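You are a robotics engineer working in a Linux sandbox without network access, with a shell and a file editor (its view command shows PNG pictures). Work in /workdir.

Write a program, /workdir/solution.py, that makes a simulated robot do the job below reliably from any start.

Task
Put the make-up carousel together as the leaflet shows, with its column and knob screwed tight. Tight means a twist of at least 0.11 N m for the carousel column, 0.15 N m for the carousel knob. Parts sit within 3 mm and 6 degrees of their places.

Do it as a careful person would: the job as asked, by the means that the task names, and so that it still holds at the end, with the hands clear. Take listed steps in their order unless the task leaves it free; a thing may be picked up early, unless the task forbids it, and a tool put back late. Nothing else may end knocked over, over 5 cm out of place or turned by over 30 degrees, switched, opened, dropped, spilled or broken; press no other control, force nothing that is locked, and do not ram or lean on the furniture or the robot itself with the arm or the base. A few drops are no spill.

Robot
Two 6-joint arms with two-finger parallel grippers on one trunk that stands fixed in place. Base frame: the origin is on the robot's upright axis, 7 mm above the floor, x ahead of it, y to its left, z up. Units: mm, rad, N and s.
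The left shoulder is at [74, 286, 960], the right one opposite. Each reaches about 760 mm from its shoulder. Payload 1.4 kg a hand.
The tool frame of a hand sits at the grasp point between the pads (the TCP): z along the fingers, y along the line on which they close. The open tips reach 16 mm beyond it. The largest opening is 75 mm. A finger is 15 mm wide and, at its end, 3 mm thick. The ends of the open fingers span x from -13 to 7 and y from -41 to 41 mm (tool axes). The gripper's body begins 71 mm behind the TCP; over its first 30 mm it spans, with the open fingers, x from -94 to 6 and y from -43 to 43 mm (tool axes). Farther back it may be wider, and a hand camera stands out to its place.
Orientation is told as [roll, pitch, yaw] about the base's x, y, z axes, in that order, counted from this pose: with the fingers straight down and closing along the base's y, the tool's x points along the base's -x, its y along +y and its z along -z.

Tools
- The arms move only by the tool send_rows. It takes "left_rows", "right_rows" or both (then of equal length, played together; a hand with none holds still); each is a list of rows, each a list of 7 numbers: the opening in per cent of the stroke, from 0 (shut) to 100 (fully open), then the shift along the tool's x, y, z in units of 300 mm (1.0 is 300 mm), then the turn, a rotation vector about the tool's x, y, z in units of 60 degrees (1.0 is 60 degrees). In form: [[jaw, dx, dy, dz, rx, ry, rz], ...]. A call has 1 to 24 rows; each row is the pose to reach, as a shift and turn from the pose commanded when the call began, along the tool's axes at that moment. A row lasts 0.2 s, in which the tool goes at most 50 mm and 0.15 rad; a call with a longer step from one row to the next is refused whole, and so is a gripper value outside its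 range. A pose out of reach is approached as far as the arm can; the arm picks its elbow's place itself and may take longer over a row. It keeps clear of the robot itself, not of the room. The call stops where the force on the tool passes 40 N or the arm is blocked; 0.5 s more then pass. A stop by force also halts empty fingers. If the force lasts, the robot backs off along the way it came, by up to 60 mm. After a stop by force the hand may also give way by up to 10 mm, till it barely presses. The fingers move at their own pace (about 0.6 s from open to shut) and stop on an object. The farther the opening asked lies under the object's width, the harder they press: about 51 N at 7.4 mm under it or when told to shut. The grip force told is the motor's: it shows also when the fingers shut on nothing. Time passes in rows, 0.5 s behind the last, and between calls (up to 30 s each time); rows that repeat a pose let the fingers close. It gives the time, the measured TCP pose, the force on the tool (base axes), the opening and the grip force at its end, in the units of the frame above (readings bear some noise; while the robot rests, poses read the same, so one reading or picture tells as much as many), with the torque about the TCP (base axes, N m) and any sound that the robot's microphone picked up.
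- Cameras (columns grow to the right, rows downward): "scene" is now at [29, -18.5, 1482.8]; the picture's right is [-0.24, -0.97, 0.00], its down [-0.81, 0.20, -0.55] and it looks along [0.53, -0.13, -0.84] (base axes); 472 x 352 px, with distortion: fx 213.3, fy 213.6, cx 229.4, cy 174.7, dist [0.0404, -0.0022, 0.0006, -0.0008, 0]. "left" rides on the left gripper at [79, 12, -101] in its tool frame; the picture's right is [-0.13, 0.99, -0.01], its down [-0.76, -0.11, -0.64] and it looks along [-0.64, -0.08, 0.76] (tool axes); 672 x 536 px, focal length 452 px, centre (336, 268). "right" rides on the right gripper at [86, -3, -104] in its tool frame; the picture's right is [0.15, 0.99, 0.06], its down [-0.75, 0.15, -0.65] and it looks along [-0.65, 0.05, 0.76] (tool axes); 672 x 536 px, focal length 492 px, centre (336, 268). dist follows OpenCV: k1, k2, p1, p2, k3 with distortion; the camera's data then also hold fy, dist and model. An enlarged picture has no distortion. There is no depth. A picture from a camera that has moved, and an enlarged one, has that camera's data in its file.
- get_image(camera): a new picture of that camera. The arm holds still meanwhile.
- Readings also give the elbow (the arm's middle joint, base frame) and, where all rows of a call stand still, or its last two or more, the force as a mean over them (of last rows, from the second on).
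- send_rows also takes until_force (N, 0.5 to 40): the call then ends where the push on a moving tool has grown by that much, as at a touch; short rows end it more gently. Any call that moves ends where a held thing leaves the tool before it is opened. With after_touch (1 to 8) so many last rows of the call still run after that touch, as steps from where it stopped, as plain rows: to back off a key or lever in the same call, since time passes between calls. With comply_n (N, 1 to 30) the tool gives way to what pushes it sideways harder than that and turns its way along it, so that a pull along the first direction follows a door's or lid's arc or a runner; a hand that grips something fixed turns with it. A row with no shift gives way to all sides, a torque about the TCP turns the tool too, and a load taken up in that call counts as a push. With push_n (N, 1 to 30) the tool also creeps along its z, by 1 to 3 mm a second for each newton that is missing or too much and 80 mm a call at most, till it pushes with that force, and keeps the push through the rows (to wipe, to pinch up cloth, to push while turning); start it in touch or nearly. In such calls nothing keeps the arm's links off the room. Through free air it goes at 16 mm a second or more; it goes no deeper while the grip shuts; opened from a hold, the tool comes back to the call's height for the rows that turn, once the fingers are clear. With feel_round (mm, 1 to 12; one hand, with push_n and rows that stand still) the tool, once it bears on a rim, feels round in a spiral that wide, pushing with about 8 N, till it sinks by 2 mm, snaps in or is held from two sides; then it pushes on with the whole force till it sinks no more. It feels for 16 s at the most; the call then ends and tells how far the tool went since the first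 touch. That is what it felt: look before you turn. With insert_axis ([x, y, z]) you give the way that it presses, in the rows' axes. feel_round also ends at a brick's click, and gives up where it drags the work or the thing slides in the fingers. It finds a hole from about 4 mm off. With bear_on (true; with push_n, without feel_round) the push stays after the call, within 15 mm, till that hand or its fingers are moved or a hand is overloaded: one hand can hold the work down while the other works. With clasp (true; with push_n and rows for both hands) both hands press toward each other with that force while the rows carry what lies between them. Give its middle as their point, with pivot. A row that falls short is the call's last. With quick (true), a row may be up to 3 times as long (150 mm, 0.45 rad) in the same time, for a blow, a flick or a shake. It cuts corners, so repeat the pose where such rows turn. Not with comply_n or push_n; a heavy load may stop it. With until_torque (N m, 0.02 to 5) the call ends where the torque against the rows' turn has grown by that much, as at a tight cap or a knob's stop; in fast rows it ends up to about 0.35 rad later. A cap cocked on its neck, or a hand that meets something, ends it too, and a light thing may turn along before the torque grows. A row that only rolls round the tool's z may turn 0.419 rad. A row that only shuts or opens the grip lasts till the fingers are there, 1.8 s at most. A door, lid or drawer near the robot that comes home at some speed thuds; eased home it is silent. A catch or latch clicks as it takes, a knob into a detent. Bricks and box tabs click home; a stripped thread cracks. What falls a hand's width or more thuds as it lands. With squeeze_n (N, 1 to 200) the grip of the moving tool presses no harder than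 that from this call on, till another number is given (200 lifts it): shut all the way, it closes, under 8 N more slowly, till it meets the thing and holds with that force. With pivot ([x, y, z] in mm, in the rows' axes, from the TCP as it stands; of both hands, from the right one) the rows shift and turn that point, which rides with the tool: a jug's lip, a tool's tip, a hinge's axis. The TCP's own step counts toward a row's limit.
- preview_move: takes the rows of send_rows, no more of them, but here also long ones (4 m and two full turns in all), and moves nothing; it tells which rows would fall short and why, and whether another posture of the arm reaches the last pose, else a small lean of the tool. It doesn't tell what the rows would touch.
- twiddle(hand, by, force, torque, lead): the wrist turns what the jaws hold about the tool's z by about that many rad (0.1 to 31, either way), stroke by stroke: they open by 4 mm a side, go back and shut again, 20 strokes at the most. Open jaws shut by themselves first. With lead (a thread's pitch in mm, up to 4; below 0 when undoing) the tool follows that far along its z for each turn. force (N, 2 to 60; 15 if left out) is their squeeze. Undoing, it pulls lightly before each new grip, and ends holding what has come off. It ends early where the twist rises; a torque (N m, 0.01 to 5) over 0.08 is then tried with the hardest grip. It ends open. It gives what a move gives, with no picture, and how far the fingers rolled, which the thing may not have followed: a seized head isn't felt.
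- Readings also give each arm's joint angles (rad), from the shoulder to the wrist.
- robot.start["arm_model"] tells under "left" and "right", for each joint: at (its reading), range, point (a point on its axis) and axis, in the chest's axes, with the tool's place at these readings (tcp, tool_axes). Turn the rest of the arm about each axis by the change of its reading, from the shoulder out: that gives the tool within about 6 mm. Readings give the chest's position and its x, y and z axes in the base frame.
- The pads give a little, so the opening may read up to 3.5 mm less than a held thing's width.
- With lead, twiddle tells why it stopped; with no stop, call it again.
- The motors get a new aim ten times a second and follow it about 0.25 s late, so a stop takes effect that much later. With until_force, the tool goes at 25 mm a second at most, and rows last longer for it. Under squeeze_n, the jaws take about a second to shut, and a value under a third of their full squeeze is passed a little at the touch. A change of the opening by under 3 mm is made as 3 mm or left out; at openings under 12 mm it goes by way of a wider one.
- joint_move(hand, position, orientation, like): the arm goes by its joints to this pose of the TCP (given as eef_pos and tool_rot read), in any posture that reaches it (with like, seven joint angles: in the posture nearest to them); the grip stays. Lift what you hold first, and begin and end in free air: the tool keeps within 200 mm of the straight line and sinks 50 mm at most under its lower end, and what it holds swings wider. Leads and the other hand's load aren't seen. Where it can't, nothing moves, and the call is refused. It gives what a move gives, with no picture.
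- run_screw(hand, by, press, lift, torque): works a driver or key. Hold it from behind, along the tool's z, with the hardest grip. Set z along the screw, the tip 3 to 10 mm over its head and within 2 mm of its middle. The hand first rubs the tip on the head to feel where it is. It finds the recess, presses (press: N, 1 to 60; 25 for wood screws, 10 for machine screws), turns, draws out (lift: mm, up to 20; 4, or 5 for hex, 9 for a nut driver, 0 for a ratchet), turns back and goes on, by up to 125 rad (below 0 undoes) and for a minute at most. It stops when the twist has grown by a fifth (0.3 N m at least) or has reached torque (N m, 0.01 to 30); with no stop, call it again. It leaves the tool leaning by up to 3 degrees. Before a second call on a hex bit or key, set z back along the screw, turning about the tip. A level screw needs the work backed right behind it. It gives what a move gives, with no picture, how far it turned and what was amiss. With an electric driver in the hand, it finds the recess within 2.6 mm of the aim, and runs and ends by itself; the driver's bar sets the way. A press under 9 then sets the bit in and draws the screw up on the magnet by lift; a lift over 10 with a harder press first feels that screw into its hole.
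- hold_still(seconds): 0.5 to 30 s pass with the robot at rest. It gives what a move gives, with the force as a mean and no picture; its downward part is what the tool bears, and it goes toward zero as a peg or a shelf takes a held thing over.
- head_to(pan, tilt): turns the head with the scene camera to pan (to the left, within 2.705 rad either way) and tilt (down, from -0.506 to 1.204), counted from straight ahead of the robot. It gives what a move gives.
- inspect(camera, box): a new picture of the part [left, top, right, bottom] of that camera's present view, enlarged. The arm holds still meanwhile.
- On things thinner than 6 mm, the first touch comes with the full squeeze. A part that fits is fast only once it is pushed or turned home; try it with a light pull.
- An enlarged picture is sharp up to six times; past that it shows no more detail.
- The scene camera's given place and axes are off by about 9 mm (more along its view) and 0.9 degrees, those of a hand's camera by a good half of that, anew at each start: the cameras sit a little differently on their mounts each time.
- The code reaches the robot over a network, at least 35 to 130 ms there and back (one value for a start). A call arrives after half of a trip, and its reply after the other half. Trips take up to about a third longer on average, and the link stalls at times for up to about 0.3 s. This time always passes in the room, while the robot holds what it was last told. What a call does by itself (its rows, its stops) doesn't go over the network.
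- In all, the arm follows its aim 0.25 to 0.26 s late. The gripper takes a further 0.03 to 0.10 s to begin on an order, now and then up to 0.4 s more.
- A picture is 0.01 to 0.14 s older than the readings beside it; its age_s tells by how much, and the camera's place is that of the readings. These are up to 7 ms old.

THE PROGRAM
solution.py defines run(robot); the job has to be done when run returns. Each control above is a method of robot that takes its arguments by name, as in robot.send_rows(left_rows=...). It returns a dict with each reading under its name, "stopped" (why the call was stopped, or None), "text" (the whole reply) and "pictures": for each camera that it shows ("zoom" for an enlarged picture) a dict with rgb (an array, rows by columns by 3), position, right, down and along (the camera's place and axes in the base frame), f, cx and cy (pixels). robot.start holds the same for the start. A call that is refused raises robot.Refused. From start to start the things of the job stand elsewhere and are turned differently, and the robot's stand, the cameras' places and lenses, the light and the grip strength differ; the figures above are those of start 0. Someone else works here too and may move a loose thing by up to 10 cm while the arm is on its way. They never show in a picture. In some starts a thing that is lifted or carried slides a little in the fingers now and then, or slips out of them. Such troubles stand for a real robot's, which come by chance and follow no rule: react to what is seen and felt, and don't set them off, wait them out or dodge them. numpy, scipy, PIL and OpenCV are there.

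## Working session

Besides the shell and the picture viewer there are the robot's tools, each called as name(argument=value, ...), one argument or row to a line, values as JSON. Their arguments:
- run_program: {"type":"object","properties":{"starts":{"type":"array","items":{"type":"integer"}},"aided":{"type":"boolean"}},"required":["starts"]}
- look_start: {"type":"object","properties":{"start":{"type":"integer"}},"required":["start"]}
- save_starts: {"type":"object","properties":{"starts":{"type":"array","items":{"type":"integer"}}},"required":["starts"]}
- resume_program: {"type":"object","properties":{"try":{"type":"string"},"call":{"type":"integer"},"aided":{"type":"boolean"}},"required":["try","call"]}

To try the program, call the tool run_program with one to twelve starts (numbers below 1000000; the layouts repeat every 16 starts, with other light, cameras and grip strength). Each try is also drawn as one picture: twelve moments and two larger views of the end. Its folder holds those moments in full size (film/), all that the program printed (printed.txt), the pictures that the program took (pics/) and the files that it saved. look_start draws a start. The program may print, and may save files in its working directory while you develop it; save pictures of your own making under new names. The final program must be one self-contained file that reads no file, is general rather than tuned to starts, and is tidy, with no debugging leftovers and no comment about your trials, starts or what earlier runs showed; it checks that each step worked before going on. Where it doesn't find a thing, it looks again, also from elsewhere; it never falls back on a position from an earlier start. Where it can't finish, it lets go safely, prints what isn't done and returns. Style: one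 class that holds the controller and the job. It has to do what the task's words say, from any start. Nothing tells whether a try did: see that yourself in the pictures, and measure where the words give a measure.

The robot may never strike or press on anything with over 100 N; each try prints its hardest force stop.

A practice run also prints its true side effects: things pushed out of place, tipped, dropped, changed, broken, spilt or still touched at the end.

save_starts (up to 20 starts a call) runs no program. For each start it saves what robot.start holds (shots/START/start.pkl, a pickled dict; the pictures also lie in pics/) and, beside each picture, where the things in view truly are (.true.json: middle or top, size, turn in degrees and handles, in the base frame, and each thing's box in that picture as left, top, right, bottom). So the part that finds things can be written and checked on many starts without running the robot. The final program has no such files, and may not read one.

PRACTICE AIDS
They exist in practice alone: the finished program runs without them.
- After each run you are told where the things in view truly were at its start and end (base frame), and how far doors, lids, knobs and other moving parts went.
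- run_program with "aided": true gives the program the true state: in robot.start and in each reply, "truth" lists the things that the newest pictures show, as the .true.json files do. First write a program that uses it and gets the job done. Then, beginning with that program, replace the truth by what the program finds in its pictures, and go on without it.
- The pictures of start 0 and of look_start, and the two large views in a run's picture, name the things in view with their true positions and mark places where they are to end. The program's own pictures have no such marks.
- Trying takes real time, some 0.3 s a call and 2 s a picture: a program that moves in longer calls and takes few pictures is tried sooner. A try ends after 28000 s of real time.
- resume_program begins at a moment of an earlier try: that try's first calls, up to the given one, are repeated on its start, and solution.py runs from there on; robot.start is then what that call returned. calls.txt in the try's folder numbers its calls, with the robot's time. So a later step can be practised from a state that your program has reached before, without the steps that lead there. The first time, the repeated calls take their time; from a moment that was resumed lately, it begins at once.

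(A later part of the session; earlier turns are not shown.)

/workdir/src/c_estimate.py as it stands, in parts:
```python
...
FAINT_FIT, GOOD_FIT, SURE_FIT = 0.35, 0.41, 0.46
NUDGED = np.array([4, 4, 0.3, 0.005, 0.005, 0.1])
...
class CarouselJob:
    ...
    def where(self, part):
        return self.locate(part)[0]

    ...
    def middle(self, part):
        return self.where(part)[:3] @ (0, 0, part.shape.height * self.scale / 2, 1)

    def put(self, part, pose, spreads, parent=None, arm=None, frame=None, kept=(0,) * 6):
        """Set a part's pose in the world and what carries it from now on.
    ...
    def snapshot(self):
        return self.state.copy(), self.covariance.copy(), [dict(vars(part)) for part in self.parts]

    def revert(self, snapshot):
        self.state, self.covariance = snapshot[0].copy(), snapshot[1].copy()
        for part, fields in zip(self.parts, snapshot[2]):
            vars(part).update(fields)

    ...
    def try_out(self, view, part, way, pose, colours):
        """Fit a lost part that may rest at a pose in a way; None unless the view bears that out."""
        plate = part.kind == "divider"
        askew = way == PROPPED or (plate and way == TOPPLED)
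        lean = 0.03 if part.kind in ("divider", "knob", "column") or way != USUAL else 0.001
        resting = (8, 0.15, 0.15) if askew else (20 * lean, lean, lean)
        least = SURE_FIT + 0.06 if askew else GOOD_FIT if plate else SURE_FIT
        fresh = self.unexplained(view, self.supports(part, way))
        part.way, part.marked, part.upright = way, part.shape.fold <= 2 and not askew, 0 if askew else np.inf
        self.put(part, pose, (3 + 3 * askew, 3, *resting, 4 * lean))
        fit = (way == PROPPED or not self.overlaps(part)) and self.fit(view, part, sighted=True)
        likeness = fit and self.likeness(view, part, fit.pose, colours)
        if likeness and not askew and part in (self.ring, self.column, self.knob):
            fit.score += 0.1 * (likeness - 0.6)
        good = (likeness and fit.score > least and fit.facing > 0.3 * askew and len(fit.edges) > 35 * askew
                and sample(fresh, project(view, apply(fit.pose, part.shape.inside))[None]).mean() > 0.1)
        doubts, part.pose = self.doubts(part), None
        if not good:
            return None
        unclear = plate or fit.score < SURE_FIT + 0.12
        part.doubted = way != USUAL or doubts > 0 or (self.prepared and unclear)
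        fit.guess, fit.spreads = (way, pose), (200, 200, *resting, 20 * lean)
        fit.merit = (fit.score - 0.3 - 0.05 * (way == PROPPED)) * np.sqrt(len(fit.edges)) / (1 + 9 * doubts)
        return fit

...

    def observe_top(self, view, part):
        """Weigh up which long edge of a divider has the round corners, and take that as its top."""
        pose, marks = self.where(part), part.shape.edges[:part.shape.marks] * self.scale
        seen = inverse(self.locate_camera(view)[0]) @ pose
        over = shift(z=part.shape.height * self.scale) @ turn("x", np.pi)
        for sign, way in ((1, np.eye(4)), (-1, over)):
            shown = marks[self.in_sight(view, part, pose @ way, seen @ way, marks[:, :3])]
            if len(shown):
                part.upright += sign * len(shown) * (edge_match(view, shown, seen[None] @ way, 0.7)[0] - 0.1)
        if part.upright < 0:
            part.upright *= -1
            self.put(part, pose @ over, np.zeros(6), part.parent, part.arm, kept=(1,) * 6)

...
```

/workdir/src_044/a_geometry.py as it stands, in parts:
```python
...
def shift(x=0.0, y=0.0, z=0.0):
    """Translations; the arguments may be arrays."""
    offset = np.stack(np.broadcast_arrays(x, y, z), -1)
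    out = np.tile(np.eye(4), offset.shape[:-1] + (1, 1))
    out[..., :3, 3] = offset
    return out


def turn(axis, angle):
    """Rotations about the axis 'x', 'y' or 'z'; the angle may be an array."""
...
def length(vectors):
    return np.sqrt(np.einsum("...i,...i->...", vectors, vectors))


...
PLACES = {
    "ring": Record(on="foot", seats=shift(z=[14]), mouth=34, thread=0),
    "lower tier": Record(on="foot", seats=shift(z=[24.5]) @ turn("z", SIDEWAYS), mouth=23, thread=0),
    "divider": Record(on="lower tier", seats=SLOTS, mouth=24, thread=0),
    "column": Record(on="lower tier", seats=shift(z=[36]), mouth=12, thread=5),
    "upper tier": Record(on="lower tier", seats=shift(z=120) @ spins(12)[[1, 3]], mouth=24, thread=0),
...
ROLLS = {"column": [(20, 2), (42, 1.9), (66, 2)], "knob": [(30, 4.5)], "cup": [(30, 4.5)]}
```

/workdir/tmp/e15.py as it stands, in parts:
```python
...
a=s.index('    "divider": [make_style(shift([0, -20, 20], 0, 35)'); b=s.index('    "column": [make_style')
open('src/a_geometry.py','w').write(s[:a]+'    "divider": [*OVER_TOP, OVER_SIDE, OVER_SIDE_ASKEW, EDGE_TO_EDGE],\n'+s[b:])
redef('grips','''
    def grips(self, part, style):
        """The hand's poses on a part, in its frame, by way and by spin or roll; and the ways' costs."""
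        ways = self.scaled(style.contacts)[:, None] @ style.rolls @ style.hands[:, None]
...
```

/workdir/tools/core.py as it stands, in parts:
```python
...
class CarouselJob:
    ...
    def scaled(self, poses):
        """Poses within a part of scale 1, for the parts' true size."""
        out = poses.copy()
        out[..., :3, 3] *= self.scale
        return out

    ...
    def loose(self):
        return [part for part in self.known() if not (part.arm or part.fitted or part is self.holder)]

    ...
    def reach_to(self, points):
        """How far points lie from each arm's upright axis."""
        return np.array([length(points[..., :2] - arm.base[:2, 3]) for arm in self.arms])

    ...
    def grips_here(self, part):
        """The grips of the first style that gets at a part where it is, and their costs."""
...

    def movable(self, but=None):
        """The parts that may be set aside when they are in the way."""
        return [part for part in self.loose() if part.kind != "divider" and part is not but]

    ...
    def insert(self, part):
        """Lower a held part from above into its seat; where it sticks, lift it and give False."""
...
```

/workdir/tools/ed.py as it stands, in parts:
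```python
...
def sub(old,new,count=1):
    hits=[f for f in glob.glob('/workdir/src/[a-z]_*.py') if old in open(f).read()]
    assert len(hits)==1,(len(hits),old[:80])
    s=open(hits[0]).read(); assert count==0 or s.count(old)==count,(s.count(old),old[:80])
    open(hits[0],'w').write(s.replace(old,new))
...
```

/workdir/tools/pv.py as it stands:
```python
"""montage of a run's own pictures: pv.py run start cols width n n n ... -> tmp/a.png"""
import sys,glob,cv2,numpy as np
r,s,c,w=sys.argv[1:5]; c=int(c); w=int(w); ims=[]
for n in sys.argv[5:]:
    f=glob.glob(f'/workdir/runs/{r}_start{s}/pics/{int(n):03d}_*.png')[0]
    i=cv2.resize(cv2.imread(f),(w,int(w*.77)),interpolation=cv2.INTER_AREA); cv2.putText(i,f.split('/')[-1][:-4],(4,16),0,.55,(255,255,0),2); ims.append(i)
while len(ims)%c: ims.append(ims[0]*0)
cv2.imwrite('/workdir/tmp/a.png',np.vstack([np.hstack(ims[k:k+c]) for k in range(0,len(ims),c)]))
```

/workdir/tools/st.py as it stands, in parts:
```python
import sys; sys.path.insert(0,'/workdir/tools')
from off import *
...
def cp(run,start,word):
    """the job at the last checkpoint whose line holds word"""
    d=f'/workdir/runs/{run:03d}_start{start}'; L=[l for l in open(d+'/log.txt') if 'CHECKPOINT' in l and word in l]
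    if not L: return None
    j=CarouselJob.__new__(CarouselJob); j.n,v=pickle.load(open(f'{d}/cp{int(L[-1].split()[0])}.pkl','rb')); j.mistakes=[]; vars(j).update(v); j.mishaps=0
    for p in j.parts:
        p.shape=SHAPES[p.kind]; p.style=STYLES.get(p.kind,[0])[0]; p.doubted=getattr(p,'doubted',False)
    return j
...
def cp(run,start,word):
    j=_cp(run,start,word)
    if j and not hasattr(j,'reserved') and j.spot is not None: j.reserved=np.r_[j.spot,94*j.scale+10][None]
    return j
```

View /workdir/tmp/a.png

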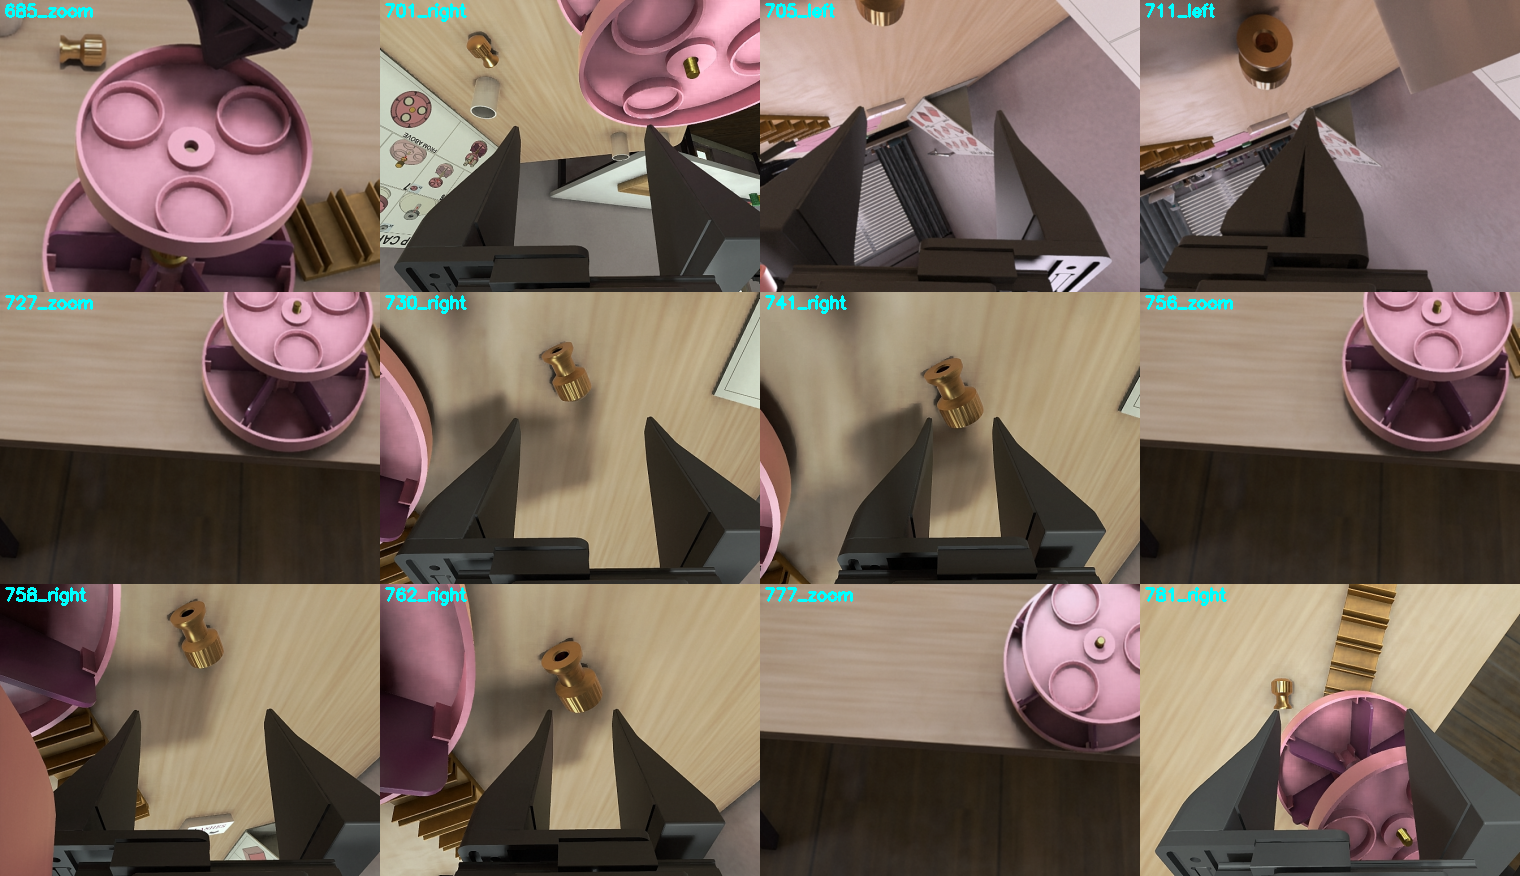

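```bash
cd /workdir && ls runs/045_start145/pics | grep png | awk -F_ '$1>960' | sort -n | tr '\n' ' ' | sed 's/.png//g;s/_zoom/z/g;s/_left/l/g;s/_right/r/g'; echo; echo; ls runs/045_start147/pics | grep png | awk -F_ '$1>700' | sort -n | tr '\n' ' ' | sed 's/.png//g;s/_zoom/z/g;s/_left/l/g;s/_right/r/g'; echo; sed -n '1,/def grips/p' src/d_motion.py
```

```text
1043r 1045z 1046z 1047z 1048z 1049z 1050z 1052r 1055r 1061r 1062z 1064r 1065z 1067r 1068z 1081r 1085l 1088l 1095z 1096z 1097z 1098z 1099z 1100z 1102l 1107l 1117z 1118z 1119z 1120z 1121z 1122z 1124l 1127l 1134z 1135z 1136z 1137z 1138z 1139z 1140z 1143l 1146l 1148l 1150z 1152l 1155l 1162z 1163z 1164z 1165z 1166z 1167z 1168z 1170l 1173l 1176l 1178z 1180l 1184l 1194z 1195z 1196z 1197z 1198z 1199z 1200z 1202l 1205l 1208l 1210z 1212l 1216l 1223z 1224z 1225z 1226z 1227z 1228z 

707r 710r 711z 714r 720r 721z 724r 725z 732r 736r 740r 746r 747z 749r 750z 753r 754z 766r 767z 772r 774z 777l 780l 781z 785z 788r 793r 952r 954z 955z 956z 957z 958z 959z 961l 964l 970l 971z 973l 974z 978l 979z 995l 996z 999l 1000z 1014l 1016l 1019l 1025l 1026z 1028l 1029z 1031l 1032z 1044l 1049r 1055r 1064r 1065z 1067r 1068z 1070r 1071z 1083r 1085z 1086z 1087z 1088z 1089z 1090z 

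    # ------------------------------------------------------------ planning

    def other(self, arm):
        return self.arms[arm is self.arms[0]]

    def held(self, arm):
        return next((part for part in self.known() if part.arm is arm), None)

    def scaled(self, poses):
        """Poses within a part of scale 1, for the parts' true size."""
        out = poses.copy()
        out[..., :3, 3] *= self.scale
        return out

    def joints_at(self, arm, poses):
        """Roughly what the joints would read with the hand at poses in the world."""
        base, twist = self.floor()[0] @ arm.base, self.state[arm.base_slot]
        plain = joints_for(base, poses)
        change = wrap(joints_for(base @ motion(twist), poses) - plain)
        change *= ELBOW_SLACK / np.maximum(abs(change[..., 2:3]), ELBOW_SLACK)
        errors = self.state[arm.error_slot][:JOINT_ERRORS.size].reshape(6, -1) * JOINT_ERRORS
        return plain + change - errors[:, 0] + (twist[5], 0, 0, 0, 0, 0)

    def reading_for(self, arm, pose):
        """The tool pose that the motors would tell with the hand at a pose in the world."""
        read = joint_frames(arm.base, self.joints_at(arm, pose).clip(JOINT_LOW, JOINT_HIGH))[-1]
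        for _ in range(6):
            joints = joints_for(arm.base, read).clip(JOINT_LOW, JOINT_HIGH)
            twists = error_twists(joint_frames(arm.base, joints), joints, arm.directions)
            there = Record(**{**vars(arm), "read": read, "joints": joints, "twists": twists})
            read = read @ inverse(self.hand(there)) @ pose
        return read

    def shortfall(self, arm, pose):
        """By how much a hand would miss a pose for the limits of its joints."""
        read = self.reading_for(arm, pose)
        return length((within_reach(arm.base, read) - read)[:3, 3])

    def gaps(self, arm, balls, ignored=()):
        """How far each of an arm's balls is from all else, up to some centimetres."""
        points, radii = balls[..., :3].reshape(-1, 3), balls[..., 3].ravel()
        foreign = np.hypot(on_map(self.free_room, points),
                           np.maximum(points[:, 2] - FOREIGN_HEIGHT, 0))
        distance = np.min([points[:, 2], foreign, length(points[:, :2]) - TRUNK_RADIUS], 0)
        for part in self.known():
            if part.arm is not arm and part not in ignored:
                reach = np.hypot(part.shape.radius, part.shape.height / 2) + 45
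                near = length(points - self.middle(part)) < reach + radii
                distance[near] = np.minimum(distance[near], self.distance(part, points[near]))
        if self.other(arm) not in ignored:
            others = self.robot_balls(self.other(arm))
            others = np.r_[others[:56:7], others[others[:, 3] > 8]]
            low, high = others[:, :3].min(0) - 130, others[:, :3].max(0) + 130
            near = ((points > low) & (points < high)).all(1)
            apart = (cdist(points[near], others[:, :3]) - others[:, 3]).min(1) - ARMS_APART
            distance[near] = np.minimum(distance[near], apart)
        return (distance - radii).reshape(balls.shape[:-1])

    def moving_balls(self, arm, opening):
        """Balls round a hand, with more to spare away from its tips, in tool axes."""
        balls = hand_balls(opening, arm.mount[:3, 3])
        balls[:, 3] += np.clip(-balls[:, 2] / 20, 0, 3)
        return balls

    def balls_at(self, arm, poses, opening):
        """Balls round an arm and its hand, for hand poses in the world."""
        links = arm_balls(joint_frames(self.floor()[0] @ arm.base, self.joints_at(arm, poses)))
        return np.concatenate([move_balls(poses, self.moving_balls(arm, opening)), links], -2)

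    def pose_costs(self, arm, poses, opening, ignored=()):
        """How awkward each hand pose is; infinite if it is impossible."""
        shape, poses = poses.shape[:-2], poses.reshape(-1, 4, 4)
        balls = self.moving_balls(arm, opening)
        costs, room = np.full(len(poses), np.inf), joint_room(self.joints_at(arm, poses))
        above_table = (poses[:, 2, :3] @ balls[:, :3].T + poses[:, 2, 3:] > balls[:, 3]).all(1)
        good = np.flatnonzero((room > JOINT_SPARE) & above_table)
        for some in (good[first:first + 1000] for first in range(0, len(good), 1000)):
            body = self.balls_at(arm, poses[some], opening)
            gaps = self.gaps(arm, body, ignored)
            cost = (3 * np.maximum(0.3 - room[some], 0)
                    + 0.02 * length(np.maximum(np.minimum(2 * body[..., 3], 10) - gaps, 0)))
            costs[some] = np.where(gaps.min(1) > 0, cost, np.inf)
        # Each mishap makes it likelier that things are done another way.
        return costs.reshape(shape) + 0.2 * self.mishaps * self.random.random(shape)

    def approach_costs(self, arm, poses, opening, ignored=(), away=RISE * ABOVE):
        """The costs of hand poses with the way to them, at whose start the fingers are wide open."""
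        costs = self.pose_costs(arm, poses, opening, ignored)
        for share, width in ((1, STROKE), (0.5, opening), (0.2, opening)):
            good = np.isfinite(costs)
            costs[good] = np.maximum(costs[good], self.pose_costs(
                arm, backed_off(poses[good], share * away), width, ignored))
        return costs

    def grips(self, part, style):
```

```bash
cd /workdir && python tools/pv.py 045 145 4 380 1085 1088 1102 1107 1127 1155 1184 1216; cp tmp/a.png tmp/b.png; python tools/pv.py 045 147 4 380 774 781 785 793; python -c "
import cv2,numpy as np
cv2.imwrite('/workdir/tmp/a.png',np.vstack([cv2.imread('/workdir/tmp/b.png'),cv2.imread('/workdir/tmp/a.png')]))"
```

```text
(no output)
```

View /workdir/tmp/a.png

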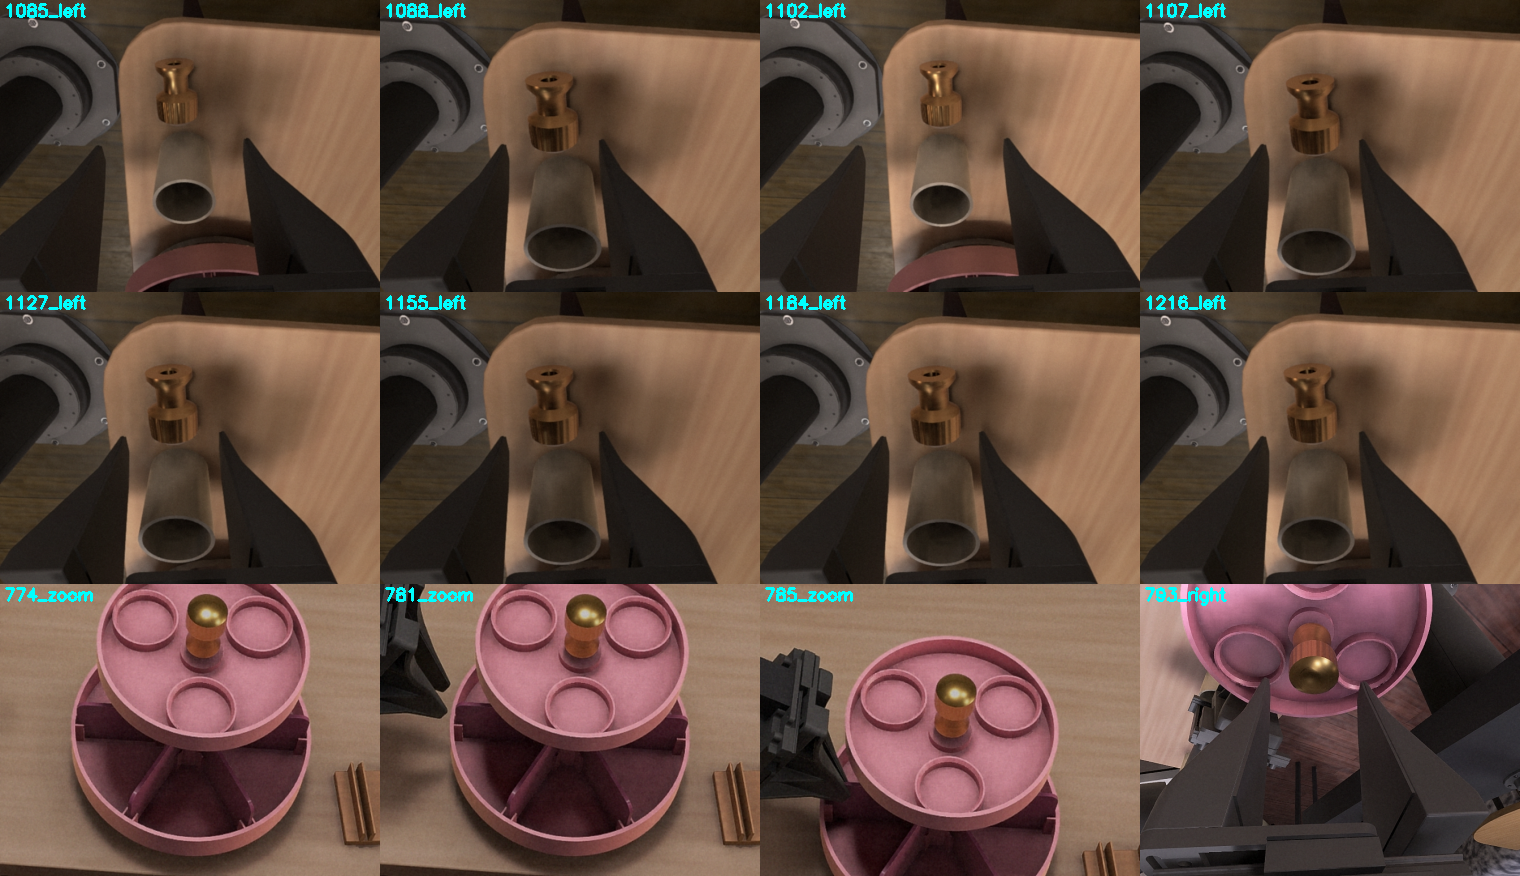

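```bash
cd /workdir && python tools/pv.py 045 147 4 380 952 958 959 971 1000 1032 1071 1090; awk '$1>=725 && $1<=905' runs/045_start147/calls.txt | awk '{printf "%s:%d%s ", $1,$2,substr($4,1,1)}' | tr ' ' '\n' | grep -v "s$" | tr '\n' ' '
```

```text
726:932g 727:932i 731:936i 734:943g 739:947g 893:1238g 895:1243i 896:1243i 897:1243i 898:1243i 899:1243i 900:1244i 902:1251g 905:1254g 
```

View /workdir/tmp/a.png

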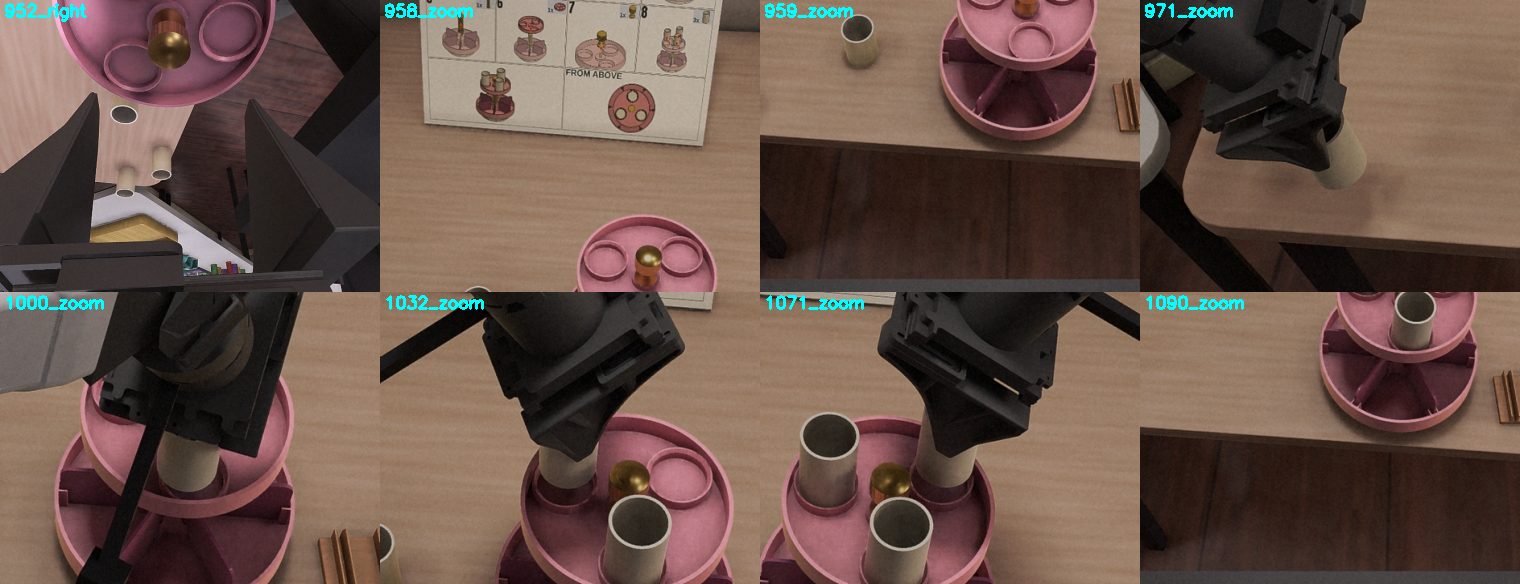

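```bash
cd /workdir
cat > tmp/ed1.py <<'E'
import sys; sys.path.insert(0,'/workdir/tools')
from ed import *
sub('''            fit.score += 0.1 * (likeness - 0.6)''','''            fit.score += 0.15 * (min(likeness, 0.75) - 0.5)''')
sub('''    def observe_top(self, view, part):''','''    def upside_down(self, part):
        return shift(z=part.shape.height * self.scale) @ turn("x", np.pi)

    def observe_ends(self, view, part):
        """Take a lying part to be the other way round, if that fits a view clearly better."""
        if part.kind not in ROLLS or part not in self.loose() or abs(self.where(part)[2, 2]) > 0.3:
            return
        before, outcomes = self.snapshot(), []
        for lead, way in ((0.04, np.eye(4)), (0, self.upside_down(part))):
            self.put(part, self.where(part) @ way, NUDGED, kept=(1,) * 6)
            fit = self.fit(view, part)
            outcomes.append((lead + (fit.score if fit else 0), before if lead else self.snapshot()))
            self.revert(before)
        score, outcome = max(outcomes, key=lambda outcome: outcome[0])
        if score > SURE_FIT:
            self.revert(outcome)

    def observe_top(self, view, part):''')
sub('''        over = shift(z=part.shape.height * self.scale) @ turn("x", np.pi)
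''','''        over = self.upside_down(part)
''')
sub('''    def movable(self, but=None):''','''    def shut_in(self, part):
        """Whether the hands would hardly get at a loose part once the upper tier is on."""
        before = self.snapshot()
        for other in (self.column, self.upper):
            self.put(other, self.where(self.lower) @ self.scaled(PLACES[other.kind].seats[0]), np.zeros(6))
        costs = self.grips_here(part)[1]
        self.revert(before)
        return costs.min()

    def movable(self, but=None):''')
E
python tmp/ed1.py && ./build.sh && cat > tmp/m5.py <<'E'
import sys,re; sys.path.insert(0,'/workdir/tools')
from st import *
from multiprocessing import Pool
def one(a):
    run,s=a; j=cp(run,s,"('divider',) True")
    out=f'{run}:{s}(L{s%16})'
    for p in j.movable():
        if p.kind in('knob','cup'):
            now,then=j.grips_here(p)[1].min(),j.shut_in(p)
            if then>0.4: out+=f' {p.kind} r{j.reach_to(j.middle(p)).min():.0f} a{length((j.middle(p)-j.middle(j.foot))[:2]):.0f} {now:.1f}>{then:.1f}'
    return out
A=[(43,s) for s in (128,129,130,131,136,137,138,124,125,127,110)]+[(42,s) for s in (112,113,114,116,117,118,119,123)]+[(39,s) for s in (101,104,106)]
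print('; '.join(Pool(2).imap(one,sorted(A,key=lambda a:a[1]%16))))
E
timeout 500 python tmp/m5.py 2>&1 | tail -4; grep -n '"column": \|"knob": ' -A4 src/a_geometry.py | head -24 | cut -c1-150
```

```text
43:128(L0) knob r461 a142 inf>inf; 42:112(L0) knob r470 a132 inf>inf; 43:129(L1); 42:113(L1) knob r552 a216 0.5>0.5; 43:130(L2); 42:114(L2); 43:131(L3); 42:116(L4); 42:117(L5) knob r518 a131 inf>inf; 39:101(L5) knob r528 a136 inf>inf; 42:118(L6); 42:119(L7); 43:136(L8) knob r650 a242 inf>inf cup r690 a312 0.5>0.5; 39:104(L8) knob r646 a249 inf>inf cup r689 a320 0.5>0.5; 43:137(L9); 43:138(L10) knob r700 a289 inf>inf; 39:106(L10) knob r711 a293 inf>inf; 42:123(L11); 43:124(L12) knob r651 a277 0.5>0.5; 43:125(L13); 43:110(L14); 43:127(L15) knob r401 a136 0.1>0.5
471:    "column": make_shape(
472-        "gold", tubes=[(0, 0, 0, 15, 0, 6), (0, 0, 0, 12.6, 1, 83), (0, 0, 0, 15, 78, 84),
473-                       (0, 0, 0, 3.8, 83, 108)],
474-        circles=[(15, 0), (15, 6), (15, 78), (15, 84), (4, 0)],
475-        walls=[(15, 0, 15, 6), (12.8, 7, 12.8, 77), (15, 78, 15, 84), (3.8, 85, 3.8, 107)]),
--
481:    "knob": make_shape(
482-        "gold", tubes=[(0, 0, 0, 12, 0, 3), (0, 0, 0, 8, 1, 41), (0, 0, 0, 13.6, 22, 37)],
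483-        circles=[(12, 0), (13.6, 22), (13.6, 37), (4, 0)],
484-        walls=[(12, 2.8, 8, 8), (8, 8, 8, 18), (13.65, 22, 13.65, 37)]),
485-    "cup": make_shape(
--
500:    "column": Record(on="lower tier", seats=shift(z=[36]), mouth=12, thread=5),
501-    "upper tier": Record(on="lower tier", seats=shift(z=120) @ spins(12)[[1, 3]], mouth=24, thread=0),
502:    "knob": Record(on="lower tier", seats=shift(z=[130]), mouth=14, thread=7.5),
503-    "cup": Record(on="upper tier", seats=SEATS, mouth=9, thread=0),
504-}
505-
506-
--
541:    "column": [make_style(shift(z=[24, 45, 64, 81]), 27, 46, 40, pad=(0, 9), steepest=(-130, 140),
542-                         costs=(0.1, 0, 0, 0.3))],
543-    "upper tier": [make_style(spins(24)[4:9, None] @ shift(0, 72.5, 14) @ spins(2), 3, 18, 40,
544-                             pad=(0, 10), fold=3)],
```

```bash
cd /workdir && ls && wc -l src/*.py && md5sum solution.py && diff -r src src_044 | head -150
```

```text
build.sh
pics
runs
shots
solution.py
src
src_031
src_033
src_037
src_038
src_039
src_040
src_043
src_044
start0
tmp
tools
   558 src/a_geometry.py
   262 src/b_vision.py
   721 src/c_estimate.py
   255 src/d_motion.py
   486 src/e_handling.py
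   427 src/f_job.py
  2709 total
3330c3676e415c9f989d761f2581f2d4  solution.py
diff -r src/c_estimate.py src_044/c_estimate.py
562c562
<             fit.score += 0.15 * (min(likeness, 0.75) - 0.5)
---
>             fit.score += 0.1 * (likeness - 0.6)
675,691d674
<     def upside_down(self, part):
<         return shift(z=part.shape.height * self.scale) @ turn("x", np.pi)
< 
<     def observe_ends(self, view, part):
<         """Take a lying part to be the other way round, if that fits a view clearly better."""
<         if part.kind not in ROLLS or part not in self.loose() or abs(self.where(part)[2, 2]) > 0.3:
<             return
<         before, outcomes = self.snapshot(), []
<         for lead, way in ((0.04, np.eye(4)), (0, self.upside_down(part))):
<             self.put(part, self.where(part) @ way, NUDGED, kept=(1,) * 6)
<             fit = self.fit(view, part)
<             outcomes.append((lead + (fit.score if fit else 0), before if lead else self.snapshot()))
<             self.revert(before)
<         score, outcome = max(outcomes, key=lambda outcome: outcome[0])
<         if score > SURE_FIT:
<             self.revert(outcome)
< 
696c679
<         over = self.upside_down(part)
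---
>         over = shift(z=part.shape.height * self.scale) @ turn("x", np.pi)
diff -r src/e_handling.py src_044/e_handling.py
463,471d462
<     def shut_in(self, part):
<         """Whether the hands would hardly get at a loose part once the upper tier is on."""
<         before = self.snapshot()
<         for other in (self.column, self.upper):
<             self.put(other, self.where(self.lower) @ self.scaled(PLACES[other.kind].seats[0]), np.zeros(6))
<         costs = self.grips_here(part)[1]
<         self.revert(before)
<         return costs.min()
< 
```

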